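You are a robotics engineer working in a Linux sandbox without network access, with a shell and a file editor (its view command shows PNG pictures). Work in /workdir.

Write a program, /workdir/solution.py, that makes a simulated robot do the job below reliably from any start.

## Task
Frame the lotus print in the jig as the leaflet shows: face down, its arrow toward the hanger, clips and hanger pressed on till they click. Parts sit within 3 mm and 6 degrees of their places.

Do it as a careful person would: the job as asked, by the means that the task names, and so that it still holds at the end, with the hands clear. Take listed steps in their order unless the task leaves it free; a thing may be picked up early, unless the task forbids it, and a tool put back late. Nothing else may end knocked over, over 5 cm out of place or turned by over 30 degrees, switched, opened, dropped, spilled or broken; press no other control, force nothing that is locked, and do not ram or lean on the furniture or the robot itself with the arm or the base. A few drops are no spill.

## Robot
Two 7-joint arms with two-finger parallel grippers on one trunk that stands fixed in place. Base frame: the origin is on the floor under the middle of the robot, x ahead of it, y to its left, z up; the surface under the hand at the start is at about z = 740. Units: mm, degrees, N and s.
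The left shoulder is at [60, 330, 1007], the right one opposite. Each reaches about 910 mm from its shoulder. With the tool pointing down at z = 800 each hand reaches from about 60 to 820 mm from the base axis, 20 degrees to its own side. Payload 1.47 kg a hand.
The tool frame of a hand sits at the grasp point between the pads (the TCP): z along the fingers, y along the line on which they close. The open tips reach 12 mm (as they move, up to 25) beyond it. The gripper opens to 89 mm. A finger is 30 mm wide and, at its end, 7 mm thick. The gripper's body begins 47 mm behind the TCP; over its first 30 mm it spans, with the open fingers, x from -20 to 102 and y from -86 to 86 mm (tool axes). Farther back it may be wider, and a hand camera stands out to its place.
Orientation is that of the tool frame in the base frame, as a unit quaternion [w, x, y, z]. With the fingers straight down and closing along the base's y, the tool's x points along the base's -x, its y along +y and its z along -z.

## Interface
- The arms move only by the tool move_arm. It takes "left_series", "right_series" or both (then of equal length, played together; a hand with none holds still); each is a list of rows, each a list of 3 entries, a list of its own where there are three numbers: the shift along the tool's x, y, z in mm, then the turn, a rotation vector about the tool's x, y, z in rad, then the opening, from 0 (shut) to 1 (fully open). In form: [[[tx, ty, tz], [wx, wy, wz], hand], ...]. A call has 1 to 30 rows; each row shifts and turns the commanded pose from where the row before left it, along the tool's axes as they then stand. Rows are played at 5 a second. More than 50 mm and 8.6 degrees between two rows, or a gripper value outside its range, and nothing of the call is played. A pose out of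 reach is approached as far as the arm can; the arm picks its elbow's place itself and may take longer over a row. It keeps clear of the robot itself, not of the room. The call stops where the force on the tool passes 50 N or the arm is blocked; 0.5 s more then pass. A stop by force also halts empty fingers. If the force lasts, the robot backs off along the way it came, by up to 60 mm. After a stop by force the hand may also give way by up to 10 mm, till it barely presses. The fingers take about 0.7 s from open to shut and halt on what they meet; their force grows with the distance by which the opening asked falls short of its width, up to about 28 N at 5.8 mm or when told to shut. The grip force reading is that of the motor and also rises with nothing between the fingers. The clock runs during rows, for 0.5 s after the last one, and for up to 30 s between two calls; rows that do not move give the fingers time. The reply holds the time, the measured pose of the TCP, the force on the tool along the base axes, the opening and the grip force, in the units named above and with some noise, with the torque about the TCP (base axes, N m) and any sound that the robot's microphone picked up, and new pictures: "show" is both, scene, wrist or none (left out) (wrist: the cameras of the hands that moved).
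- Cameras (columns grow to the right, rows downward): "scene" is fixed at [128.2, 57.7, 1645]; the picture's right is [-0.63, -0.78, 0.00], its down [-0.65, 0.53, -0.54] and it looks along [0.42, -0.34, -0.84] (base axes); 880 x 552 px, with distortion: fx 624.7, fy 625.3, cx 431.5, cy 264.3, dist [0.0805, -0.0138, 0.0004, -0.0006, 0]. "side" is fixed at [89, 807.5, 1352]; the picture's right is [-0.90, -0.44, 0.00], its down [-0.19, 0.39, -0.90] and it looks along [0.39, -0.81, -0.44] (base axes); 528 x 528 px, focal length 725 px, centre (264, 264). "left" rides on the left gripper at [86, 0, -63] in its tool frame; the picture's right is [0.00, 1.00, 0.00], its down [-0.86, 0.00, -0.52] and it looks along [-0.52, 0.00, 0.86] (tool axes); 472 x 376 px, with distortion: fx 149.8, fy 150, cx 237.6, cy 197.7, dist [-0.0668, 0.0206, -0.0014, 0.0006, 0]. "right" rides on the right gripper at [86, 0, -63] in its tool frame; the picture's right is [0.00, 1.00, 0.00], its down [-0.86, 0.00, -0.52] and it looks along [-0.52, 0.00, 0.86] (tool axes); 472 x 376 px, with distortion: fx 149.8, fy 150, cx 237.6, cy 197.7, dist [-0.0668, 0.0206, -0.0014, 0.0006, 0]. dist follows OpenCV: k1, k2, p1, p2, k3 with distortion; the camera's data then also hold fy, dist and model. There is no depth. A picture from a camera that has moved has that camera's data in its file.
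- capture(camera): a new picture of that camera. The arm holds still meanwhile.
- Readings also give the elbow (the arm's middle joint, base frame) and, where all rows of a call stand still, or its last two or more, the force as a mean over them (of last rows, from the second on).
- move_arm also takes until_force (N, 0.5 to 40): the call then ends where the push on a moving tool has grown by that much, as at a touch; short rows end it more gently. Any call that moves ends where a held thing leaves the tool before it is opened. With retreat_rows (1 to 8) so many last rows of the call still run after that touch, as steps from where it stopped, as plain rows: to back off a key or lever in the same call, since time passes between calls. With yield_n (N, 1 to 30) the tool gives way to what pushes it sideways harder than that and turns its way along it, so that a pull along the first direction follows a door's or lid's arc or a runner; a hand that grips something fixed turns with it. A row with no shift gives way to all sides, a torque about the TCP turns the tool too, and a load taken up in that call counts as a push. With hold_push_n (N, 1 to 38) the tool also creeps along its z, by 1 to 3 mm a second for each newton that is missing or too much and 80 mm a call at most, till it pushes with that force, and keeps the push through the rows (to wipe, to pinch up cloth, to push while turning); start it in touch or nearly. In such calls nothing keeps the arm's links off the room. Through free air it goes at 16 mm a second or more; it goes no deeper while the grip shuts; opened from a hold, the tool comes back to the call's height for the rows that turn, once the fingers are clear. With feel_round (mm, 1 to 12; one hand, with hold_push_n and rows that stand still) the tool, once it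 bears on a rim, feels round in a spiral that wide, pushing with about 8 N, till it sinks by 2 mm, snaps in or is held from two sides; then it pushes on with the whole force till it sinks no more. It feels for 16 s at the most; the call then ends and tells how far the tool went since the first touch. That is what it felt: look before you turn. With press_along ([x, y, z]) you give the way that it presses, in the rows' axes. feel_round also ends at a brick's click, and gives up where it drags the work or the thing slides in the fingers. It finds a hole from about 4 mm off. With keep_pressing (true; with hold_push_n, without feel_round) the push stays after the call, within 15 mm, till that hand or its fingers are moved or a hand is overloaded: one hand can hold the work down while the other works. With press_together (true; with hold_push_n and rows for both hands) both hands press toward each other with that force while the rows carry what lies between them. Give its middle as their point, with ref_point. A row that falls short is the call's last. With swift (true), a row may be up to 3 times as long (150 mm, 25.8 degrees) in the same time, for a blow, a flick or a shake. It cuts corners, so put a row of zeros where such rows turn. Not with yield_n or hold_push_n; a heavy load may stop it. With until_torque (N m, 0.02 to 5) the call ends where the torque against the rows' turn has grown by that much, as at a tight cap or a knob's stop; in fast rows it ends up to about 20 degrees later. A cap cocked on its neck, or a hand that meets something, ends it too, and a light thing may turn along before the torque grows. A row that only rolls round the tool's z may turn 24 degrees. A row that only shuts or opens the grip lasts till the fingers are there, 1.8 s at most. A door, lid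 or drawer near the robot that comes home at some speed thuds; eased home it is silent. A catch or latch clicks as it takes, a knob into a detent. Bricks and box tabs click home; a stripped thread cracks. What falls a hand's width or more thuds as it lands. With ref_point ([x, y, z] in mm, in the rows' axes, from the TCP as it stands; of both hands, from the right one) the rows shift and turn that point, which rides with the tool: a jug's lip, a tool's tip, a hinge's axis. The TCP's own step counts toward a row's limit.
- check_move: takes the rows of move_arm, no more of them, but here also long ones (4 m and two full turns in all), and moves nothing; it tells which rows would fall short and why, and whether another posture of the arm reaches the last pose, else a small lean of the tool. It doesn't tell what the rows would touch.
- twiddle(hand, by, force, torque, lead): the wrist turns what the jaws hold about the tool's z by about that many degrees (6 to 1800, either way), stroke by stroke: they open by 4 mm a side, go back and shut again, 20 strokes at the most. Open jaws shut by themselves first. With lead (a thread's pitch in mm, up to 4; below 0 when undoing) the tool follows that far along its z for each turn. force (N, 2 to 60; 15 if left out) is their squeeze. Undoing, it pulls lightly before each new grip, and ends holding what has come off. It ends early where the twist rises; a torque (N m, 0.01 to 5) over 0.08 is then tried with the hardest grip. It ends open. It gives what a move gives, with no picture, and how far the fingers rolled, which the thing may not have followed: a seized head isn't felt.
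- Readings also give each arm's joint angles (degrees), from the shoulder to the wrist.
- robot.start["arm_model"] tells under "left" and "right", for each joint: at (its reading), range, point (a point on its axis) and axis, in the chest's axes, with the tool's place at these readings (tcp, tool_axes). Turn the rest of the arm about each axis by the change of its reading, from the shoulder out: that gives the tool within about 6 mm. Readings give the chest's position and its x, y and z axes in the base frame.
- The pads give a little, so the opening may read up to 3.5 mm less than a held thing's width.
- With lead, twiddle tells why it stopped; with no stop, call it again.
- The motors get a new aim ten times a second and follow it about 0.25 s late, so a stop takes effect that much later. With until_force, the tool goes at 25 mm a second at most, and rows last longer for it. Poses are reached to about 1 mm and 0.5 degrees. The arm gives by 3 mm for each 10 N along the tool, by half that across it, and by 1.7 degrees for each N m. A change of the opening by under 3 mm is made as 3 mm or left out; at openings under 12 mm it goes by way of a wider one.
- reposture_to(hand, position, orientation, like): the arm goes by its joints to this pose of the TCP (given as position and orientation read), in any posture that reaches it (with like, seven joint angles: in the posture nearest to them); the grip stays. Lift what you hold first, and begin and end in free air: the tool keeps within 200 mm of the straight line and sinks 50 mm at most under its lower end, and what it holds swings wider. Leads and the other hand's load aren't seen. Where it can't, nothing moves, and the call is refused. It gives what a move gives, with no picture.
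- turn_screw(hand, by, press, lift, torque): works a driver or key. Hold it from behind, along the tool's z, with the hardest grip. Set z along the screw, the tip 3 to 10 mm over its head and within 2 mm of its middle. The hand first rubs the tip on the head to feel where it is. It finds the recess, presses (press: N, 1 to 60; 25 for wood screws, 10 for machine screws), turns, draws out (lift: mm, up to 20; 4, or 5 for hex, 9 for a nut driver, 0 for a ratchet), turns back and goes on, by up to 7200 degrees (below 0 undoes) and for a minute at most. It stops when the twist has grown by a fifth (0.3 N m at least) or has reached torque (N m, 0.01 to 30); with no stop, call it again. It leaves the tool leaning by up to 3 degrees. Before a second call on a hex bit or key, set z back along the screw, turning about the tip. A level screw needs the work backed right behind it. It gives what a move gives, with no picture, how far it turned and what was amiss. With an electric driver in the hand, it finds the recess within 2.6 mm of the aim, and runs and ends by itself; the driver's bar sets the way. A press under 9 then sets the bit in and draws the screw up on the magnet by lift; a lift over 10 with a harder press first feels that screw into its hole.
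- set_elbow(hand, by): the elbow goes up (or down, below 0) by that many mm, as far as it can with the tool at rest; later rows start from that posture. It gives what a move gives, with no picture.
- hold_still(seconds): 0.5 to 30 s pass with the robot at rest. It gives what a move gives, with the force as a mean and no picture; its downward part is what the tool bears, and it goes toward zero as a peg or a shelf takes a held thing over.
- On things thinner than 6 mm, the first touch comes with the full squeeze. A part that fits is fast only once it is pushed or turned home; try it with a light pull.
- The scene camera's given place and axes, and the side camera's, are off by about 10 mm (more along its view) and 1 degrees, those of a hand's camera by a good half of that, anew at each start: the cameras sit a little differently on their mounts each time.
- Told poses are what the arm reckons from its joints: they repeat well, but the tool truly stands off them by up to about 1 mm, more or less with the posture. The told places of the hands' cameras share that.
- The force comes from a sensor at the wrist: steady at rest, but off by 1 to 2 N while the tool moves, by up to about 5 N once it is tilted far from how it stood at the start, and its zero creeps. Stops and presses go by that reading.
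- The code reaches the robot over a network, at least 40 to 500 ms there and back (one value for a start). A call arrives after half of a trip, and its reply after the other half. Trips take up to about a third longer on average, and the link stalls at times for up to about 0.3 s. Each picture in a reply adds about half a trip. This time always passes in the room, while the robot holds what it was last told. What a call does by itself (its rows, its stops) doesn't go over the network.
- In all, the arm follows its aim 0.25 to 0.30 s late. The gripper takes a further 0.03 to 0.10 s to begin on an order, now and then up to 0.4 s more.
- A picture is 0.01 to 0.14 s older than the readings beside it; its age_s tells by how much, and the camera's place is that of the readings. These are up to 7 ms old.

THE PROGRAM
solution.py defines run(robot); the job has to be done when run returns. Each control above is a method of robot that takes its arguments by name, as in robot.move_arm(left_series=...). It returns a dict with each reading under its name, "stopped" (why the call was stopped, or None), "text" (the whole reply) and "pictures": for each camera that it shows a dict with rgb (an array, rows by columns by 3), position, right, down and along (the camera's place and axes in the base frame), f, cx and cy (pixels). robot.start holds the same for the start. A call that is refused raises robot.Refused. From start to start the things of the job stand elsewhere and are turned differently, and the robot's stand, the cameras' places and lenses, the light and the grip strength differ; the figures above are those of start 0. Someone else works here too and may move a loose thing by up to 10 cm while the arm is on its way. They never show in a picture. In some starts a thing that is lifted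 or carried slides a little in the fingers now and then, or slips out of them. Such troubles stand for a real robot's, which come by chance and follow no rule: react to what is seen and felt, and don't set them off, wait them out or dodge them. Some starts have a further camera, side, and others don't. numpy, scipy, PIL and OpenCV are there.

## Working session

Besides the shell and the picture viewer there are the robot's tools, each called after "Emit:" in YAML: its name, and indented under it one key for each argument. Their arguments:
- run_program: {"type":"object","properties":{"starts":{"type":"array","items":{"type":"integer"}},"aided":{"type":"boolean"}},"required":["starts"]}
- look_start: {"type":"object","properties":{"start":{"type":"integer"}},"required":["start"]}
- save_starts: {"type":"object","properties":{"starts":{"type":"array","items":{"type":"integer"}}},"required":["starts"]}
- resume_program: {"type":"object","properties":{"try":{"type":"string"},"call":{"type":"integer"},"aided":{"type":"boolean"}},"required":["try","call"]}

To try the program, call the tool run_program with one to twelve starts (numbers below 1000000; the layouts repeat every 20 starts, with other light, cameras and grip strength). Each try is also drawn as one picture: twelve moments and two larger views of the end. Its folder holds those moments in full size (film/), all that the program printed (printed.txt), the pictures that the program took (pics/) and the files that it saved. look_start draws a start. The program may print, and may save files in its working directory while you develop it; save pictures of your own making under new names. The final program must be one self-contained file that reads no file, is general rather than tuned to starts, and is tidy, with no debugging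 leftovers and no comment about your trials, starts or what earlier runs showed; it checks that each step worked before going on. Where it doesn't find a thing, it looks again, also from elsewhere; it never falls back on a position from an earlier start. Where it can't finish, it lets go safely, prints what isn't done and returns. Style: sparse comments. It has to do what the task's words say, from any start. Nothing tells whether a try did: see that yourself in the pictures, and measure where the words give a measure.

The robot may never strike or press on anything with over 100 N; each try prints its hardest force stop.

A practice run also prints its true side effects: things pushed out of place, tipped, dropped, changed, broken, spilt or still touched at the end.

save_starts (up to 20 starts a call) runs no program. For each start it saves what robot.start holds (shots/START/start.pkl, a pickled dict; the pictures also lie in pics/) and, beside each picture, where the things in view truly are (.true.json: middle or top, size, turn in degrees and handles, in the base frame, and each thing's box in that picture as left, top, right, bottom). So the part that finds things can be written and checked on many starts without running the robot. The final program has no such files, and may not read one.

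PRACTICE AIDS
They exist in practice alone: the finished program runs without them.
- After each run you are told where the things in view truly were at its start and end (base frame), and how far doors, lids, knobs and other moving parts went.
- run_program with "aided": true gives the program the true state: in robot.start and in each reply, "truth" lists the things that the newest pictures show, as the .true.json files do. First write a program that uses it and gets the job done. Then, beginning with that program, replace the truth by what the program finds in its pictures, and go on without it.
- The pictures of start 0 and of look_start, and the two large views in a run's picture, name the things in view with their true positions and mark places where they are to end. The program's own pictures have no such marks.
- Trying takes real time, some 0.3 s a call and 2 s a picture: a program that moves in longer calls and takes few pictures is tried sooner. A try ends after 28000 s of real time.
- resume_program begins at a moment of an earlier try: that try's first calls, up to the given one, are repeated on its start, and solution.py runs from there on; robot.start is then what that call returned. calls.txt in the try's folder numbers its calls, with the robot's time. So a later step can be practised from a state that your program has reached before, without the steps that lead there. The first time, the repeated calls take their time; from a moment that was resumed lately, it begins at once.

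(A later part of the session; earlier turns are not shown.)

```bash
cd /workdir && cat src/p4_find.py
```

```text
def ramp(value, low, high):
    return np.clip((value - low) / (high - low), 0, 1)


def top_view(views, colour_test, points, scene=(), unseen=0.0):
    return pooled([view.sample(colour_test(*chroma(view.image)), points, scene) for view in views], unseen)


def rough_mount(views):
    """Shift of the camera on its mount, from where the dark open fingers stand in the pictures."""
    lightest = np.log(np.max([view.rgb.max(2) for view in views], 0) + 10.0).astype(np.float32)
    view, T = views[0], inv(MOUNT)
    points, uv, normals = view.outline(view.pads, T, [(view.knuckles, T)], 6)
    across = np.arange(-20, 21, 1.6)
    shifts = np.array(list(itertools.product(across, across, np.arange(-32, 33, 1.6))))
    uv = view.pixels(apply(T, points) - shifts[:, None]).astype(np.float32)
    outer, inner = (cv2.remap(lightest, *(uv + s * normals.astype(np.float32)).transpose(2, 0, 1), cv2.INTER_LINEAR,
                              borderMode=cv2.BORDER_REPLICATE) for s in (2.5, -2.5))
    return shifts[np.minimum(outer - inner, 0.6).mean(1).argmax()]


def rough_jig(views, scene=()):
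    """Finds the jig by the strips of green floor between its blocks."""
    points = grid(shift(z=TABLE + JIG_FLOOR * 0.7), (220, 860), (-620, 140), 2.5)
    a = pooled([view.sample(chroma(view.image)[0], points, scene) for view in views], np.nan)
    layer = np.nan_to_num(ramp(np.nanpercentile(a, 27) - a, 0.06, 0.15), nan=0.4)
    quarter = np.array([(136.9, 53.5), (118.9, 53.5), (118.9, 93.5), (78.9, 93.5), (78.9, 111.5)])
    half = np.r_[quarter, quarter[::-1] * (-1, 1)]
    outline, frame = np.r_[half, -half], rect(-LONG, LONG, -SHORT, SHORT)
    best = match_outline(layer, points, outline, range(-45, 46, 3), 12, frame)[0][1]
    score, T = match_outline(layer, points, outline, yaw_of(best) + np.arange(-2, 2.1), 12, frame)[0]
    log('rough jig', P(T), score)  #dbg
    return T @ shift(z=JIG_FLOOR * 0.3) if score > 0.45 else None


def nearby(T, reach):
    """A pose, then others round it, as starts for a fit."""
    return [T] + [T @ shift(*(reach * np.array(d))) for d in ((1, 1), (-1, -1), (1, -1), (-1, 1), (2, 0), (-2, 0), (0, 2), (0, -2))]


def fit_camera_and_jig(views):
    """Finds the camera's mount, its colour gain and the jig together; returns the jig, or None."""
    lens, offset = views[0].lens, rough_mount([view for view in views if view.width > WIDE - 4])
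    lens["told"][:3, 3] = np.mean([(inv(view.reading) @ view.told)[:3, 3] for view in views], 0)
    lens["mount"] = MOUNT @ shift(*offset)
    rough = rough_jig(views)

    def model(x, view):
        C = inv(nudge(MOUNT, x))
        T = C @ inv(view.tool) @ nudge(jig, x[6:])
        return [(JIG_BASE, T), (JIG_BLOCKS, T), (view.pads, C), (view.knuckles, C)]

    for jig in nearby(rough, 2.5) if rough is not None else ():
        x = np.r_[offset, np.zeros(9)]
        for radii, spacing in ((6, 5, 4), 8), ((3, 2, 1.5, 1.2), 4):
            x, share, _ = fit(views, model, [8, 8, 12, 1, 1, 1, 5, 5, 3, 0.02, 0.02, 2], (), radii, spacing, x, passive=1)
        log('calibrate', x, share)  #dbg
        if min(share[0], share[2]) > 0.75:
            lens["mount"], jig = nudge(MOUNT, x), nudge(jig, x[6:])
            table = grid(jig @ shift(z=-JIG_FLOOR), (150, 185), (-110, 110), 4)
            colour = np.nanmedian([view.sample(view.rgb, table) for view in views], axis=(0, 1, 2))
            lens["gain"] = (np.array([130, 150, 153]) / colour).astype(np.float32)
            return jig
    return None


def fit_jig(views, jig, scene, radii):
    return fit_pose(views, [JIG_BASE, JIG_BLOCKS], jig, [4, 4, 0.01, 0.01, 0.01, 2], scene, radii=radii, spacing=4)


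def is_bar(a, b, light):
    return ramp(a, 0.08, 0.18) * ramp(a - b, -0.16, -0.06)


def bar_outline(half):
    return np.array([(-half, 0), (half, 0), (half - 31, 31), (31 - half, 31)]) - (0, 15)


def fit_bar(views, body, T, scene=(), radii=(5, 3, 2, 1.5, 1.2)):
    return fit_pose(views, [body], T, [5, 5, 1, 1, 0.3, 3], scene, radii=radii, spacing=3)


def find_bars(views, jig, halves):
    """The loose bars beside the jig, as (half length, pose), of those that are wanted."""
    points = grid(shift(*jig[:2, 3], jig[2, 3] - JIG_FLOOR + BOARD_HEIGHT + 10), (-290, 330), (40, 620), 2)
    layer = top_view(views, is_bar, points)
    layer[JIG_BASE.distance(jig @ shift(z=-6), points * (1, 1, 0) + Z * (jig[2, 3] - 12)) < 4] = 0
    found, halves = [], list(halves)
    for _ in range(len(halves) + 2):
        if not halves:
            break
        best = match_outline(layer, points, bar_outline(SHORT), range(-40, 41, 4))[0][1]
        band = (abs(apply(inv(best), points)[..., :2]) < (170, 26)).all(-1)
        tries = []
        for half in set(halves):
            guess = match_outline(layer * band, points, bar_outline(half), yaw_of(best) + np.arange(-3, 3.1))[0][1]
            for flip in 0, 180:
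                T, share, _ = fit_bar(views, BARS[half], guess @ flat(0, 0, -10, flip) @ shift(y=-15), [(BARS[h], U) for h, U in found])
                tries.append((share, half, T))
        share, half, T = max(tries, key=lambda item: item[0] + 0.06 * (item[1] == LONG))
        layer[(abs(apply(inv(T), points)[..., :2] - (0, 16)) < (half + 8, 21)).all(-1)] = 0
        log('bar', half, P(T), np.round([t[0] for t in tries], 2))  #dbg
        if share > 0.75:
            found.append((half, T))
            halves.remove(half)
    return found


def bar_foot(body, rim=0):
    half = body.corners[:, 0].max()
    points = grid(shift(), (2 - half, half), (1 + rim, 34 - rim), 4).reshape(-1, 3)
    return points[abs(points[:, 0]) + points[:, 1] < half - 3 * rim]


def refit_bar(views, body, T, scene, tilts=True):
    """Fits a bar; gives how well its edges and its colour agree with the pictures, and its pose."""
    sigma = np.array([6, 6, 5, 10, 3, 3] if tilts else [6, 6, 0.2, 0.2, 0.1, 3])
    T = fit_pose(views, [body], T, sigma, scene, radii=(7, 5, 3, 2), spacing=4)[0]
    T, share, tried = fit_pose(views, [body], T, sigma / 3, scene, radii=(2, 1.5, 1.2), spacing=3, tinted=False)
    half = body.corners[:, 0].max()
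    middle = grid(T @ shift(z=BAR_HEIGHT / 2), (28 - half, half - 27), (8, 21), 6)
    colour = top_view(views, is_bar, middle, scene, 0.5).mean()
    clash = min(other.distance(U, middle).min() for other, U in scene) < -1
    return share * min(colour + 0.3, 1) * (tried > 40) * (not clash), T


def settle_bar(views, body, T, ground, scene):
    """Like refit_bar, but takes the bar to rest on the ground, or close beside a step in it, unless the pictures speak against that."""
    score, T = refit_bar(views, body, T, scene)
    sight = apply(T, (0, 14, 8)) - np.mean([view.camera[:3, 3] for view in views], 0)
    tries = [(score - 0.12, T)]
    for foot in bar_foot(body), bar_foot(body, 5):
        rest = ground.resting(T, foot)
        rest = ground.resting(shift(*sight / sight[2] * (rest[2, 3] - T[2, 3])) @ T, foot)
        tries.append(refit_bar(views, body, rest, scene, False))
    return max(tries, key=lambda item: item[0])


def fallen_bar_poses(views, bar, ground, scene, seats=()):
    """The likely (score, pose), best first, of a bar that may have come down anyhow near its last place."""
    half, tries = bar.body.corners[:, 0].max(), []
    for level in 16, 30:
        points = grid(shift(*bar.middle[:2], TABLE + level), (-240, 240), (-240, 240), 2)
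        layer = top_view(views, is_bar, points, [(body, shift(z=level - 14) @ T) for body, T in scene if body in BARS.values()], 0.25)
        rough = match_outline(layer, points, bar_outline(half), range(0, 360, 3))[0][1]
        for flip, (aside, rim) in itertools.product((0, 180), ((0, 0), (0, 5), (7, 3), (-7, 3))):
            tries.append(refit_bar(views, bar.body, ground.resting(rough @ turn(Z * flip) @ shift(y=aside - 15), bar_foot(bar.body, rim)), scene))
    best = sorted(tries, key=lambda item: -item[0])[:3]
    tries = [settle_bar(views, bar.body, T, ground, scene) for _, T in best]
    tries += [refit_bar(views, bar.body, seat, scene, False) for seat in seats if apart(seat[:3, 3], rough[:3, 3]) < 60]
    log('fallen bar', [(round(s, 2), P(T)) for s, T in tries])  #dbg
    return sorted((item for item in tries if item[0] > 0.55), key=lambda item: -item[0])


def pin_contrast(views, T):
    """How much the middle of a short bar stands out from its grain."""
    points = grid(T @ shift(0, PIN_INSET, BAR_HEIGHT + 3.5), (-14, 14.5), (-2.5, 3), 1)
    contrast = []
    for view in views:
        patch = view.sample(view.image, points)
        contrast.append(np.linalg.norm(patch - np.median(patch, 0), axis=2)[11:18].max())
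    return np.nansum(contrast) / max(np.isfinite(contrast).sum(), 1)


def find_pin(view, foot, scene):
    """Where a brass pin stands near a point on a bar, or None."""
    points = grid(shift(*foot + 2.2 * Z), (-8, 8.1), (-8, 8.1), 0.25)
    patch = view.sample(view.image, points, scene)
    if np.isnan(patch).mean() > 0.5:
        return None
    yellow = np.nan_to_num(patch / np.nanmedian(patch, (0, 1)) @ (0.5, 0.5, -1)).astype(np.float32)
    layer = (cv2.GaussianBlur(yellow, (0, 0), 6) - cv2.GaussianBlur(yellow, (0, 0), 14))[8:-8, 8:-8]
    points = points[8:-8, 8:-8] - 2.2 * Z
    near = np.linalg.norm(points - points[np.unravel_index(layer.argmax(), layer.shape)], axis=-1) < 3
    log('pin', layer.max())  #dbg
    return np.average(points[near], 0, np.maximum(layer - 0.8 * layer.max(), 0)[near]) if layer.max() > 0.08 else None


def find_pocket(view, T, scene):
    """Pose of a key's pocket that is about at T, or None."""
    fits = [fit_pose([view], [POCKET], start, [1.5, 1.5, 0.05, 0.01, 0.01, 0.5], scene, radii=(2.5, 2, 1.5, 1.2), spacing=1.5) for start in nearby(T, 1.2)]
    T, share, tried = max(fits, key=lambda item: item[1])
    log('pocket', share, tried)  #dbg
    return T if share > 0.55 and tried > 15 else None


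def likeliest_spot(centre, dabs, bottom):
    """Where a hole near a centre is most likely hit, given earlier dabs (x, y, height); under bottom they were hits."""
    spots = grid(shift(), (-6, 6), (-4, 4), 0.1)[..., :2]
    belief = sum(weight * np.exp(-0.5 * (((spots - centre) / spread) ** 2).sum(-1)) for weight, spread in ((17, (0.6, 0.5)), (1, (1.8, 1.1))))
    for x, y, z in dabs:
        off = np.linalg.norm(spots - (x, y), axis=-1)
        hit, near = 0.9 * ramp(-off, -0.7, -0.3), ramp(-off, -1.1, -0.7)
        dipped = ramp(np.percentile(np.array(dabs)[:, 2], 70) - z, 0.2, 0.45)
        belief *= hit + 0.002 if z < bottom else (1 - hit) * (dipped * (0.25 + near) + (1 - dipped) * (1 - 0.5 * near))
    return spots[np.unravel_index(cv2.GaussianBlur(belief, (0, 0), 3.5).argmax(), belief.shape)]


def sheet_pose(rack, name, slid=0.0):
    return rack @ shift(SHEET_X + slid, SLOTS[name])


def fit_rack(views, rack, sheets, scene=(), radii=(7, 5, 3, 2, 1.5, 1.2)):
    """Refits the rack; sheets tells how far each sheet in it has been slid along its rails."""
    opaque = [name for name in sheets if name != "pane"]

    def model(x, view):
        T = view.seen(nudge(rack, x))
        return [(PLATE, T)] + [(SHEETS[name], sheet_pose(T, name, sheets[name] + slid) @ turn(X * lean))
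                               for name, (slid, lean) in zip(opaque, x[6:].reshape(-1, 2))]

    x, share, tried = fit(views, model, [6, 6, 0.01, 0.01, 0.01, 3] + [0.5, 1.5] * len(opaque), scene, radii, 4)
    return nudge(rack, x), share @ tried / max(tried.sum(), 1), tried.sum()


def room_behind(views, rack, name, scene):
    """How far a sheet can slide back over table that is seen to be bare."""
    points = grid(rack @ shift(0, SLOTS[name], -PLATE_HEIGHT), (176, 262), (-10, 11), 2)
    bare = top_view(views, lambda a, b, light: ramp(-a, 0.04, 0.1), points, scene).mean(1) > 0.5
    return min(173 + 2 * np.r_[bare, False].argmin() - SHEET_X - SHEET_HALF, 88)


def table_front(views, rack):
    """The x at which the table ends before the rack."""
    points = grid(shift(*rack[:2, 3], rack[2, 3] - PLATE_HEIGHT), (-330, -165), (-150, 200), 3)[::-1]
    bare = top_view(views, lambda a, b, light: ramp(-a, 0.06, 0.1), points, unseen=0.5).mean(1)
    return points[np.cumsum(bare - 0.3).argmax(), 0, 0]


def find_rack(views, jig, sheets):
    points = grid(shift(*jig[:2, 3], jig[2, 3] - JIG_FLOOR + PLATE_HEIGHT), (-330, 360), (-600, -40), 3)
    layers = [view.sample(ramp(chroma(view.image)[0], -0.09, -0.03), points) for view in views]
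    layer = np.nan_to_num(np.fmin.reduce(layers), nan=0.3)
    layer[JIG_BASE.distance(jig, points) < 2] = 0
    outline = np.array(rect(-159, 159, -124, 124))
    best = match_outline(layer, points, outline, range(-30, 31, 3), 15)[0][1]
    for start in nearby(best, 6):
        rack, share, _ = fit_rack(views, start, sheets)
        log('rack', P(start), P(rack), share)  #dbg
        if share > 0.6:
            return rack
    return None


# A sheet's colour when it lies and when it stands, and how much it covers.
SHEET_LOOKS = {"pane": ((128, 148, 156), (128, 148, 156), 0.48), "mount": ((200, 200, 170), (118, 108, 83), 1),
               "print": ((210, 218, 218), (150, 152, 150), 1), "backing": ((172, 146, 102), (101, 80, 51), 1)}


def sheet_evidence(views, name, poses, reach, scene):
    """For each pose of a sheet, how well the colours on the two sides of its edges, a reach from them, tell of it."""
    rim = np.array([apply(E, [(x, 0, side * reach) for side in (-1, 1)]) for E, half in SHEET_EDGES for x in np.arange(9 - half, half - 8, 10)])
    inside = grid(turn(X * 90), (-60, 61), (33, 94), 30)
    rim, inside = (points.reshape(-1, 3) @ np.swapaxes(poses[:, :3, :3], 1, 2) + poses[:, None, :3, 3] for points in (rim, inside))
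    lit, shaded, cover = SHEET_LOOKS[name]
    colour = shaded + abs(poses[:, None, 2, 1:2]) * np.subtract(lit, shaded)

    def differ(first, second):
        ratios = np.log((first + 6) / (second + 6))
        return np.sqrt((np.diff(ratios) ** 2).sum(-1) + (0.2 * ratios.mean(-1)) ** 2)

    total = 0
    for view in views:
        seen = view.sample(cv2.GaussianBlur(view.image, (0, 0), 0.7), rim, scene)
        inner, outer = seen[:, ::2], seen[:, 1::2]
        gain = np.minimum(differ(inner, outer), 0.2) - differ(inner, cover * colour + (1 - cover) * outer)
        total += np.nan_to_num(np.clip(gain / 0.08, -0.5, 1)).mean(1)
        if name == "pane":
            # The jig's floor looks less green through the pane.
            total -= np.nan_to_num(view.sample(ramp(-chroma(view.image)[0], 0.2, 0.24), inside)).mean(1)
    return total / len(views)


def find_sheet(views, name, starts, scene):
    """The likeliest pose of a sheet near one of many poses, and the evidence for it."""
    random, poses = np.random.default_rng(0), np.array(starts)
    poses = poses[np.argsort(-sheet_evidence(views, name, poses, 7, scene))[:50]]
    for reach in 7, 6, 5, 4, 4, 3, 3:
        steps = random.normal(0, reach, (40, 6)) * (0.45, 0.3, 0.45, 0.3, 0.25, 0.2) * (np.arange(40) > 0)[:, None]
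        tries = poses[:, None] @ np.array([nudge(SHEET_MIDDLE, step) @ inv(SHEET_MIDDLE) for step in steps])
        scores = sheet_evidence(views, name, tries.reshape(-1, 4, 4), reach, scene).reshape(len(poses), -1)
        poses = tries[np.arange(len(poses)), scores.argmax(1)]
    fits = [fit_pose(views, [SHEETS[name]], T, [2, 2, 2, 1.5, 1.5, 1.5], scene, radii=(2, 1.5, 1.2), spacing=4)[0] for T in poses[np.argsort(-scores.max(1))[:5]]]
    scores = sheet_evidence(views, name, np.array(fits), 3, scene)
    log('sheet fits', name, scores, [P(T @ inv(lying(name))) for T in fits[:3]])  #dbg
    return fits[scores.argmax()], scores.max()


def find_in_slot(views, name, rack, scene):
    """How far a sheet that stands in its slot has been slid, and the share of its outline that shows there."""
    tries = []
    for slid in range(-135, 100, 9):
        T, share, tried = fit_pose(views, [SHEETS[name]], sheet_pose(rack, name, slid), [5, 0.5, 0.3, 2.5, 0.1, 0.3], scene, radii=(4, 2.5, 1.5, 1.2), spacing=4)
        tries.append((share * tried / (tried + 15), (inv(sheet_pose(rack, name)) @ T)[0, 3]))
    log('in slot', name, np.round(sorted(tries)[::-1][:6], 2).tolist())  #dbg
    return max(tries)[::-1]


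def shows_arrow(views, T, scene=()):
    """Whether the print, at pose T, shows its arrow where that belongs."""
    points = grid(T @ inv(lying("print")) @ shift(z=THICK["print"]), (22, 60), (-4, 1), 2)
    behind = [view for view in views if apply(inv(T), view.camera[:3, 3])[1] < -25]
    return bool(behind) and top_view(behind, lambda a, b, light: ramp(a, 0.4, 0.6) * ramp(b, -0.25, -0.15), points, scene).mean() > 0.5


def is_clip(a, b, light):
    """Black, or grey where it mirrors the lamp, and darker than what is round it."""
    darker = cv2.morphologyEx(light, cv2.MORPH_BLACKHAT, np.ones((31, 31)))
    black = ramp(darker, 0.12, 0.4) * ramp(-light, -4.75, -4.35) * ramp(a, -0.15, -0.1) * ramp(-a - b, -0.5, -0.25)
    return np.maximum(black, ramp(darker, 0.08, 0.22) * ramp(-abs(a + 0.03), -0.07, -0.04) * ramp(-b, -0.05, 0))


LOOKS = {"key": lambda a, b, light: ramp(a - 0.6 * np.maximum(b, 0), 0.15, 0.45), "clip": is_clip,
         "hanger": lambda a, b, light: ramp(b - 0.6 * a, 0.3, 0.6) * ramp(b - 1.8 * a, -0.05, 0.1)}
LEAST_SURE = {"key": 0.25, "clip": 0.55, "hanger": 0.2}


def part_middle(kind):
    return np.array([{"key": 0.0, "clip": 5.0, "hanger": 8.0}[kind], 0.0, 0.0])


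def spot_parts(views, kind, points, scene):
    """Places on the ground points where the views agree on this kind's colour, as (strength, point), best first."""
    layers = []
    for view in views:
        weight = np.linalg.norm(points - view.camera[:3, 3], axis=-1) ** -1.5 * 200 ** 1.5
        layers.append((view.sample(LOOKS[kind](*chroma(view.image)), points, scene), weight))
    total = sum(np.nan_to_num(layer) * weight for layer, weight in layers)
    layer = (total / (0.15 + sum(np.isfinite(layer) * weight for layer, weight in layers))).astype(np.float32)
    step = np.linalg.norm(points[1, 0, :2] - points[0, 0, :2])
    layer = cv2.GaussianBlur(layer, (0, 0), 3 / step) - 0.6 * cv2.GaussianBlur(layer, (0, 0), 12 / step)
    found = []
    while len(found) < 8 and layer.max() > 0.15:
        at = np.unravel_index(layer.argmax(), layer.shape)
        found.append((float(layer[at]), points[at]))
        layer[np.linalg.norm((points - points[at])[..., :2], axis=-1) < (13 if kind == "key" else 19)] = 0
    return found


def attitudes(kind):
    """The ways in which a small part may lie, as (rotation, how unusual that is)."""
    if kind == "key":
        level = [(0, 0), (90, 0), (0, 90)]
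        tipped = [(30, 0), (60, 0)] + [(roll, 25) for roll in range(0, 180, 30)] + [(roll, 55) for roll in range(0, 180, 45)]
    else:
        level = [(0, 0), (180, 0), (90, 0), (-90, 0)]
        tipped = [(0, 22), (0, -22), (180, 35), (180, -25), (0, -75), (0, 75)]
        tipped += [(side * roll, pitch) for side in (1, -1) for roll, pitch in ((90, 28), (90, -28), (45, 0), (135, 0))]
    return [(turn(Z * yaw) @ turn(Y * pitch) @ turn(X * roll), odd)
            for odd, ways in ((0, level), (1, tipped)) for roll, pitch in ways
            for yaw in range(0, 180 if kind == "key" and not odd else 360, 20 if odd else 12)]


class Patch:
    """The piece of a picture round a point, as evidence per pixel for a small part of one kind."""

    def __init__(self, view, kind, point, scene):
        self.view, self.body = view, PARTS[kind]
        distance = np.linalg.norm(point - view.camera[:3, 3])
        self.size = int(np.ptp(view.project(point + 26 * np.r_[np.eye(3), -np.eye(3)]), axis=0).max()) + 1
        self.slack = self.size // 4
        self.corner = view.project(point).round() - self.size // 2
        uv = self.corner + np.stack(np.meshgrid(*[np.arange(-self.slack, self.size + self.slack)] * 2), -1)
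        a, b, light = chroma(view.image)
        feature = {"key": a, "clip": -light, "hanger": b}[kind]
        slope = np.array(np.gradient(feature))
        slope /= np.sqrt((slope ** 2).sum(0) + 0.05 ** 2)
        layer = 2 * LOOKS[kind](a, b, light) - 1 - 3 * (np.gradient(slope[0], axis=0) + np.gradient(slope[1], axis=1))
        layer = cv2.remap(np.where(view.blind(2), 0, layer).astype(np.float32), *uv.astype(np.float32).transpose(2, 0, 1), cv2.INTER_NEAREST)
        rays = view.rays(uv[::2, ::2])
        hidden = np.min([body.depth(view.seen(T), rays) for body, T in scene] + [np.full(len(rays), np.inf)], 0) < distance - 10
        hidden = cv2.resize(hidden.reshape(len(uv[::2]), -1).astype(np.uint8), layer.shape, interpolation=cv2.INTER_NEAREST)
        self.layer = layer * (cv2.dilate(hidden, np.ones((3, 3))) == 0)
        self.to_camera = inv(view.camera)

    def silhouette(self, T):
        mask = np.zeros((3 * self.size,) * 2, np.uint8)
        uv = (((self.view.pixels(apply(self.to_camera @ T, self.body.corners)) - self.corner) * 3 + 1) * 8).astype(np.int32)
        for corners in np.split(uv, np.cumsum([len(V) for V in self.body.prisms])[:-1]):
            cv2.fillConvexPoly(mask, cv2.convexHull(corners), 255, shift=3)
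        return cv2.resize(mask, (self.size,) * 2, interpolation=cv2.INTER_AREA).astype(np.float32) / 255

    def evidence(self, T):
        """Evidence for pose T, the area of it that is in sight and its whole area."""
        mask, layer = self.silhouette(T), self.layer[self.slack:-self.slack, self.slack:-self.slack]
        return np.array([(mask * layer).sum(), mask[layer != 0].sum(), mask.sum()])


def find_part(views, kind, point, scene, ground):
    """Pose of a small part near a point, how sure it is that one is there (about 1 at best), and the pose's merit."""
    views = [view for view in views if view.shows(point, scene)]
    views = sorted(views, key=lambda view: np.linalg.norm(view.camera[:3, 3] - point))[:4]
    patches = [Patch(view, kind, point, scene) for view in views]
    if not patches:
        return None, 0.0, 0.0
    across = np.arange(-11, 11.1)
    shifts = np.array(list(itertools.product(across, across, (-4.5, -1.5, 1.5, 4.5)))).reshape(len(across), -1, 3)
    moved = [(view.project(point + shifts) - view.project(point) + patch.slack).astype(np.float32) for view, patch in zip(views, patches)]
    tries = []
    for R, odd in attitudes(kind):
        T = shift(*point) @ R @ shift(*-part_middle(kind))
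        score = sum(cv2.remap(cv2.matchTemplate(patch.layer, patch.silhouette(T), cv2.TM_CCORR), uv[..., 0], uv[..., 1], cv2.INTER_LINEAR)
                    for patch, uv in zip(patches, moved))
        tries.append((score.max() * (1 - 0.01 * odd), odd, shift(*shifts.reshape(-1, 3)[score.argmax()]) @ T))
    tries.sort(key=lambda item: -item[0])
    results = []
    for _, odd, T in [item for item in tries if item[1]][:5] + [item for item in tries if not item[1]][:4]:
        for spread in (10, 10), (0.01, 8 if kind != "key" and abs(T[2, 2]) < 0.5 else 0.01):
            U, share = fit_lying(views, kind, T, scene, spread)
            evidence, shown, area = np.array([patch.evidence(U) for patch in patches]).T
            points, weight = apply(U, WIRES[kind]), shown / (area + 1)
            gap = min((points[:, 2] - ground.height(points, 1)).min(), 8)
            usual = not odd and spread[0] < 1
            sure = np.clip(evidence / (shown + 1), -1, 1.3) @ weight / (weight.sum() + 0.5)
            # Blur rounds the outline of a key on its side till it looks like the waisted one.
            favour = 0.03 * usual * (3 if kind == "key" and abs(U[2, 1]) > 0.9 else 1) - 0.03 * np.clip(gap - 1.5, 0, 6)
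            results.append((evidence.sum() * (1 + favour), 1 - 1.2 * np.clip(0.73 - share, 0, 0.4), sure, usual, U))
            if odd:
                break
    sure = max(results, key=lambda item: item[0])[2]
    evidence, sharp, _, usual, T = max(results, key=lambda item: item[0] * item[1])
    middle, points = T[:3, 3], apply(T, WIRES[kind])
    gap = points[:, 2].min() - ground.height(middle)
    drop = gap if -3.7 < gap < (7 if usual else 3.7) else min(points[:, 2].min() - ground.height(points).min(), 1)
    sight = middle - np.mean([view.camera[:3, 3] for view in views], 0)
    T = shift(*-sight / sight[2] * drop) @ T
    log('part', kind, P(T), round(evidence), sharp, sure, gap)  #dbg
    return T, sure, evidence * sharp


def fit_lying(views, kind, T, scene, spread):
    """Edge fit of a small part that turns freely about the vertical, and by the spreads about its level axes."""
    level = flat(*T[:3, 3], yaw_of(T))

    def place(x):
        return nudge(level, x) @ inv(level) @ T

    x, share, _ = fit(views, lambda x, view: [(PARTS[kind], view.seen(place(x)))], [3, 3, 3, *spread, 12], scene, (3, 2, 1.5), 2)
    return place(x), share[0]
```

```bash
cd /workdir && sed -n 474,760p src/p7_steps.py; sed -n 76,110p src/p5_grasp.py
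```

```text
    def pick_sheet(self, name):
        """Takes a sheet out of the rack, low and leaning toward the jig, round the front of those in between."""
        arm, between = self.arm, [other for other in self.standing if SLOTS[other] > SLOTS[name]]
        flip = self.sight_print() if name == "print" else np.eye(4)
        for other in between:
            if self.standing[other] < self.room[other] - 8:
                self.slide_sheet(other, self.room[other])
        goal = min([-10] + [self.standing[other] - 2 * SHEET_HALF - 14 for other in between])
        sheet = self.draw_sheet(name, goal if goal > -FORWARD else -10, -22, 15)
        slid = self.standing.pop(name)
        grip, sheet.in_hand = inv(sheet.in_hand), sheet.in_hand @ flip
        way = [sheet_pose(self.rack, name, slid) @ shift(0, y, z) @ turn(X * -lean) @ grip for y, z, lean in ((0, 36, 3), (10, 40, LEAN))]
        if between and slid > goal + 8:
            arm.rise(30, 8)
            return
        arm.play(line(arm.pose, way[0], 8) + line(*way, 15))
        if between:
            arm.move(shift(*self.rack[:3, 1] * (SLOTS["mount"] + 10 - SLOTS[name])) @ way[1], 35, 0)

    def sight_print(self):
        """How the print in the rack is turned from face toward the jig and arrow away from the robot."""
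        for side in -100, 70, -140:
            views = [self.see(apply(sheet_pose(self.rack, "print", self.standing["print"]), (0, side, 0)), 180, 220, 50, 10)]
            self.sight_rack(views)
            T = sheet_pose(self.rack, "print", self.standing["print"])
            for flip, lean in itertools.product(SHEET_FLIPS, (0, 4, -4)):
                if shows_arrow(views, T @ turn(X * lean) @ flip):
                    return flip
        raise Trouble("the print's arrow is not to be seen")

    def landing(self, name, in_hand):
        """The jig's axes, turned so that a sheet's held edge ends toward y; the sheet's half sizes and its tool pose from its foot's corner."""
        tool = lying(name) @ inv(in_hand)
        quarters = round((bearing(-tool[:3, 2]) - 90) / 90)
        size = np.roll([SHEET_HALF, SHEET_HEIGHT / 2], quarters)
        return turn(Z * 90 * quarters), size, inv(turn(Z * 90 * quarters) @ shift(*-size, THICK[name] / 2) @ turn(X * -90)) @ tool

    def lower_sheet(self, level):
        """Stands the held sheet aslant in the rebate, one corner first, and lets it down on one finger."""
        arm, sheet = self.arm, self.arm.held
        turned, size, grip = self.landing(sheet.kind, sheet.in_hand)
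        (wall_x, wall_y), upright = size + 1, np.cos(np.radians(LEAN))
        dip = np.degrees(np.arcsin(21 / (2 * size[0] - 12) / upright))

        def standing(x, y, z, dip):
            return self.jig @ turned @ shift(x, y, z) @ turn(X * -LEAN) @ turn(Y * -dip) @ grip

        def corner():
            return inv(self.jig @ turned) @ arm.pose @ inv(grip)

        # The first sheet's corner comes down inside the lip, on the jig's floor.
        inset, sunk = (13, LIP) if level == LIP else (10, 0)
        x, y = inset - wall_x, inset - wall_y
        self.hover(lambda: standing(x, y, BAR_HEIGHT + 16, dip))
        arm.move(standing(x, y, level + 11, dip), 8, 0)
        arm.reach(standing(x, y, level - sunk - 8, dip), force=1.5, step=1, spare=11)
        floor = corner()[2, 3] + sunk
        log('sheet corner', sheet.kind, corner()[:3, 3] - (x, y, level - sunk), arm.force, arm.reply['right_moment'])  #dbg
        arm.move(standing(x, y, floor + 2, dip))
        found = arm.touch(standing(-wall_x - 9, y, floor + 2, dip), force=1.5, step=0.8)
        log('sheet wall', found, corner()[:3, 3] - (-wall_x, y, level), arm.force, arm.reply['right_moment'])  #dbg
        x = corner()[0, 3] + 1.2 - (BAR_HEIGHT - level - 2) / upright * np.tan(np.radians(dip))
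        arm.play([standing(x, y, floor + 1.5, angle) for angle in np.linspace(dip, 3.5, 4)[1:]])
        found = arm.play([standing(x, y, floor + 1.5, angle) for angle in np.arange(3, -6, -0.45)], until_force=1.2)
        dip = np.degrees(np.arcsin(corner()[2, 0] / upright)) + 0.6
        log('sheet level', found, dip, corner()[:3, 3] - (-wall_x, y, level), arm.force, arm.reply['right_moment'])  #dbg
        arm.move(standing(x, y, floor + 1.5, dip))
        found = arm.touch(standing(x, -wall_y - 6, floor + 1, dip), force=1.5, step=0.8)
        log('sheet foot', found, corner()[:3, 3] - (-wall_x, -wall_y, level), arm.force, arm.reply['right_moment'])  #dbg
        arm.held = None
        for width in 14, 26, 40:
            arm.jaws(width)
        frame, radius = self.jig @ turned, 2 * size[1] - 15
        tip = min(apply(inv(frame) @ arm.pose, [(0, side * 20, tip_reach(40)) for side in (1, -1)]), key=lambda point: point[2])
        angles = np.linspace(np.arctan2(tip[2] - level, tip[1] + wall_y), np.arcsin((BAR_HEIGHT + 6.5 - level) / radius), 9)[1:]
        way = [(tip[0], radius * np.cos(a) - wall_y, level + radius * np.sin(a)) for a in angles]
        way += [(tip[0], y, way[-1][2]) for y in np.linspace(way[-1][1], wall_y + 12, 9)[1:]]
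        poses = [shift(*frame[:3, :3] @ (point - tip)) @ arm.pose for point in way]
        lifts = np.maximum(1.5 - self.relief().gap(poses, finger_points(40), 5), 0)
        arm.play([shift(z=lift) @ T for lift, T in zip(lifts, poses)], 1)
        arm.rise(30)
        self.seated[sheet.kind] = sheet, shift(z=level) @ lying(sheet.kind)

    def sheet_grip(self, sheet, relief):
        """A way to take a fallen sheet from which it can be laid, or None."""

        def can_lay(in_hand):
            turned, size, grip = self.landing(sheet.kind, in_hand)
            return strain(self.jig @ turned @ shift(*-size, BAR_HEIGHT) @ turn(X * -LEAN) @ grip) < 1

        return next((pair for pair in sheet_grips(sheet, relief, can_lay) if self.arm.is_new(pair[0].tool)), None)

    def scoop_sheet(self, sheet, grip, risen):
        """Puts one finger under a fallen sheet's edge, lifts that till the sheet lies along the pads, and shuts them."""
        arm = self.arm
        arm.travel(grip.tool @ shift(z=-30), self.relief(), grip.opening)
        arm.failed.append(grip.tool)
        if not arm.reach(grip.tool, force=2.5, step=2) and np.linalg.norm((arm.pose - grip.tool)[:3, 3]) > 3:
            raise Lost(sheet, "has something in its way")
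        arm.jaws(0)
        log('scoop shut', arm.width, arm.force, arm.reply['right_moment'])  #dbg
        arm.move(risen, 6, 2)
        log('scooped', arm.width, arm.force, arm.reply['right_moment'])  #dbg
        if not grip.width / 3 < arm.width < grip.width + 2:
            arm.jaws(grip.opening)
            raise Lost(sheet, "was missed by the fingers")
        arm.failed.pop()
        self.loose.remove(sheet)
        arm.held, sheet.grip, sheet.in_hand = sheet, grip.width, grip.in_hand
        arm.rise(30, 10)

    def sheet_pushes(self, sheet, relief):
        """Yields pushes, best first, that bring a fallen sheet into the rebate, or else an edge of it over a gap."""
        ground, foot, options = self.ground(), grid(shift(), (-88, 89), (-63, 64), 3.5).reshape(-1, 3), []
        level = sheet.T @ inv(lying(sheet.kind))
        level = level @ turn(X * 180 * (level[2, 2] < 0))
        off = inv(self.jig) @ sheet.T @ inv(lying(sheet.kind))
        for E, half in SHEET_EDGES:
            edge, spots = sheet.T @ E, half * np.array([0, 0.25, -0.25, 0.4, -0.4, 0.6, -0.6, 0.8, -0.8])
            way = unit(-edge[:3, 2] * (1, 1, 0))
            if abs(off[:2, 3]).max() < 40 and abs(yaw_of(off)) < 15 and off[2, 2] > 0:
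                # A push toward the end that lags behind also turns the sheet square.
                square = apply(turn(Z * -yaw_of(off)), way)
                lag, out = -edge[:3, 0] @ square, (self.jig[:3, 3] - sheet.middle) @ square
                most = out + half * abs(lag)
                options += [(abs(x - 4500 * lag / most) / 2000 - most / 100, apply(edge, x * X), square, out + x * lag + 4) for x in spots if most > 0.3]
            before = ground.resting(level, foot)
            for distance in range(4, 90, 4):
                T = ground.resting(shift(*way * distance) @ level, foot)
                if T[2, 3] > before[2, 3] + 1.8 or self.is_in_way(T, foot):
                    break
                moved, before = Thing(sheet.kind, sheet.body, T @ inv(level) @ sheet.T), T
                if distance % 12 == 0 and self.sheet_grip(moved, relief):
                    options += [(distance + abs(x) / 2, apply(edge, x * X), way, distance + 3) for x in spots]
                    break
        for _, point, way, distance in sorted(options, key=lambda item: item[0]):
            push = edge_push(sheet, point, way, distance, relief)
            if push and self.arm.is_new(push[0], 4):
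                yield push

    def is_in_way(self, T, points):
        """Whether a standing sheet is in the way of some points."""
        return any(SHEET_ROOM.distance(sheet_pose(self.rack, name, slid), apply(T, points) + 3 * Z).min() < 0 for name, slid in self.standing.items())

    def regain_sheet(self, sheet, level):
        """Gets a fallen sheet back into the hand, unless it can be pushed into the rebate."""
        seat = shift(z=level) @ lying(sheet.kind)
        for pushes in range(7):
            if sheet not in self.loose:
                return
            off = apply(inv(self.jig) @ sheet.T, sheet.body.corners) - apply(seat, sheet.body.corners)
            if abs(off).max() < 4.5 and off[:, 2].max() < 3.5:
                break
            relief = self.relief(sheet)
            grip = self.sheet_grip(sheet, relief)
            log('fallen sheet', off.mean(0), grip and (P(grip[0].tool), P(grip[1]), inv(grip[0].in_hand)[:3, 3]))  #dbg
            if grip:
                return self.scoop_sheet(sheet, *grip)
            push = next(self.sheet_pushes(sheet, relief), None) if pushes < 6 else None
            if push is None:
                if abs(off[:, :2]).max() < 4.5:
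                    break
                raise Lost(sheet, "cannot be taken up again")
            self.shove(*push)
            sheet.T = shift(*(self.arm.pose - push[0])[:2, 3] * 0.8) @ sheet.T
            self.find_sheet(sheet)
        self.loose.remove(sheet)
        self.seated[sheet.kind] = sheet, seat

    def lay_sheet(self, name):
        level = LIP + sum(THICK[layer] for layer in LAYERS[:LAYERS.index(name)])
        for sheet in [thing for thing in self.loose if thing.kind == name]:
            self.regain_sheet(sheet, level)
        if name in self.standing:
            self.pick_sheet(name)
        if self.arm.held:
            self.lower_sheet(level)
        sheet, seat = self.seated[name]
        view = self.see(self.jig[:3, 3], 180, 200, 0, 0, 0)
        self.sight_jig(view)
        sheet.T, top = self.jig @ seat, level + THICK[name]
        there = sheet_evidence([view], name, np.array([sheet.T]), 4, ())[0]
        heights = [self.feel_height((end * (REBATE_X - 24), end * (REBATE_Y - 11), top), above=BAR_HEIGHT + 14 - top) for end in (1, -1)]
        log('sheet heights', name, np.array(heights), there, name == "print" and shows_arrow([view], sheet.T))  #dbg
        if max(heights) > min(2.5, 0.35 * (BAR_HEIGHT - level)) or there < 0.4 or name == "print" and not shows_arrow([view], sheet.T):
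            del self.seated[name]
            raise Lost(sheet, "does not lie flat in the rebate")

    def recover(self, trouble):
        if not self.arm.held:
            self.arm.move(self.arm.pose @ shift(z=-35), 15)
        if isinstance(trouble, Lost):
            thing = trouble.thing
            if thing.kind in PARTS:
                self.loose.remove(thing)
                self.look_round(thing.middle, thing.kind)
            elif thing.kind in SHEETS:
                self.find_sheet(thing)
            else:
                self.find_fallen_bar(thing)

    def attempt(self, step, *arguments):
        """Does a step, with a few more tries after a trouble; tells whether it is done."""
        trouble = None
        for _ in range(7):
            try:
                if trouble:
                    self.recover(trouble)
                step(*arguments)
                return True
            except Trouble as error:
                trouble = error
                print(*arguments, error)
                log(traceback.format_exc())  #dbg
        return False

    def survey(self):
        self.arm.park_left()
        self.calibrate()
        self.find_rack()
        self.find_bars()
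        self.find_parts()

    def assemble(self):
        """Does the steps in the leaflet's order, as far as they can be done."""
        keys = [name for name, (kind, _) in PART_SEATS.items() if kind == "key"]
        steps = [(self.seat_bar, name) for name in BAR_SEATS] + [(self.seat_part, name) for name in keys]
        steps += [(self.lay_sheet, name) for name in LAYERS] + [(self.find_parts,)] + [(self.seat_part, name) for name in PART_SEATS]
        for step, *name in steps:
            if name and name[0] in self.seated:
                continue
            ckpt(self, name[0] if name else "parts")  #dbg
            if not self.attempt(step, *name):
                self.let_go()
                if step != self.seat_part:
                    return

    def let_go(self):
        """Lays whatever the hand holds on the board."""
        arm = self.arm
        if arm.held:
            relief, over = self.relief(), shift(*self.board[:2, 3] - apply(arm.pose, arm.load().mean(0))[:2]) @ arm.pose
            poses = [shift(x, y) @ over for x in (0, -50) for y in range(-120, 121, 15)]
            T = min((shift(z=12 - relief.hand_gap(T, arm.width + 30, 4, arm.load())) @ T for T in poses), key=lambda T: T[2, 3] + 20 * strain(T))
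            arm.travel(T, relief)
            arm.reach(shift(z=-25) @ T)
            arm.release(30)
            arm.move(arm.pose @ shift(z=-40), 10)

    def undone(self):
        return [f"the {name} is not in place" for name in (*BAR_SEATS, *LAYERS, *PART_SEATS) if name not in self.seated] + self.doubts


def run(robot):
    job = Job(robot)
    if RESUME: restore(job, RESUME)  #dbg
    try:
        if RESUME: job.survey = lambda: 0  #dbg
        if job.attempt(job.survey):
            job.assemble()
    except Exception as error:
        print("Stopped:", error)
        log(traceback.format_exc())  #dbg
    for last in job.let_go, lambda: job.arm.rise(max(1000 - job.arm.pose[2, 3], 0), 20):
        try:
            last()
        except Trouble as error:
            print(error)
    print("Not done: " + "; ".join(job.undone()) if job.undone() else "The print is framed.")
    job.arm.look(); log('real', time.time() - D.t0, job.undone())  #dbg


def sheet_grips(sheet, relief, can_lay):
    """Yields the face grips, best first, of a sheet that lies or leans anyhow; each with the lift that turns it to the pads."""
    thick, options = THICK[sheet.kind], []
    for (E, half), (other, _) in zip(SHEET_EDGES, SHEET_EDGES[2:] + SHEET_EDGES[:2]):
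        edge = sheet.T @ E
        up = np.copysign(1, edge[2, 1])
        for along, yaw, bite, angle, clear in itertools.product(np.arange(-4, 5) * (half - 24) / 4, (0, 180), (13, 9), range(0, 46, 9), (11, 5, 2.5)):
            T = edge @ shift(along) @ turn(X * -up * angle) @ hand((0, up * (13 - clear - thick / 2), tip_reach(26) - bite), yaw)
            in_hand = inv(E @ hand((along, 0, tip_reach(thick) - bite), yaw))
            if tilt_of(T) > 116:
                risen = sheet.T @ other @ turn(X * up * angle) @ inv(other) @ inv(in_hand)
                cost = angle / 9 + abs(along) / 25 + 9 / clear + (13 - bite) / 2 + 2 * (half < 70) + max(130 - tilt_of(T), 0) / 5
                options.append((cost + 4 * strain(T), Grip(T, in_hand, thick, 26), risen))
    for _, grip, risen in sorted(options, key=lambda item: item[0]):
        way = [grip.tool @ shift(z=-back) for back in (0, 12, 30)]
        if (strain(grip.tool) < 1 and relief.gap(way, finger_points(26), 2).min() > 1.5
                and relief.gap(way, housing_points(26), 4).min() > 4 and can_lay(grip.in_hand)):
            yield grip, risen


def edge_push(sheet, point, way, distance, relief, width=70):
    """Start, end and opening for a push of one pad on a point of a lying sheet's edge, with the other finger above the sheet; or None."""
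    slope = np.degrees(np.arctan2(*(sheet.middle - point) @ np.c_[Z, way]))
    for flip in 90, -90:
        T = turn(np.cross(way, Z) * (5 + max(slope, 0))) @ hand((0, 0, 0), bearing(way) + flip)
        tip = min(apply(T, [(0, side * width / 2, tip_reach(width)) for side in (1, -1)]), key=lambda tip: tip[2])
        T = shift(*point - 6 * way - THICK[sheet.kind] * Z - tip) @ T
        poses = [shift(*way * step) @ T for step in np.arange(0, max(distance, 0) + 7, 3)]
        lift = max(-relief.gap(poses, finger_points(width), 1).min() - 0.6, 0)
        if distance > 1 and lift < 0.5 + 1.25 * THICK[sheet.kind] and strain(T) < 0.8 and relief.gap(poses, housing_points(width), 4).min() + lift > 4:
            return shift(z=lift) @ T, shift(*way * (distance + 6) + lift * Z) @ T, width
    return None
```

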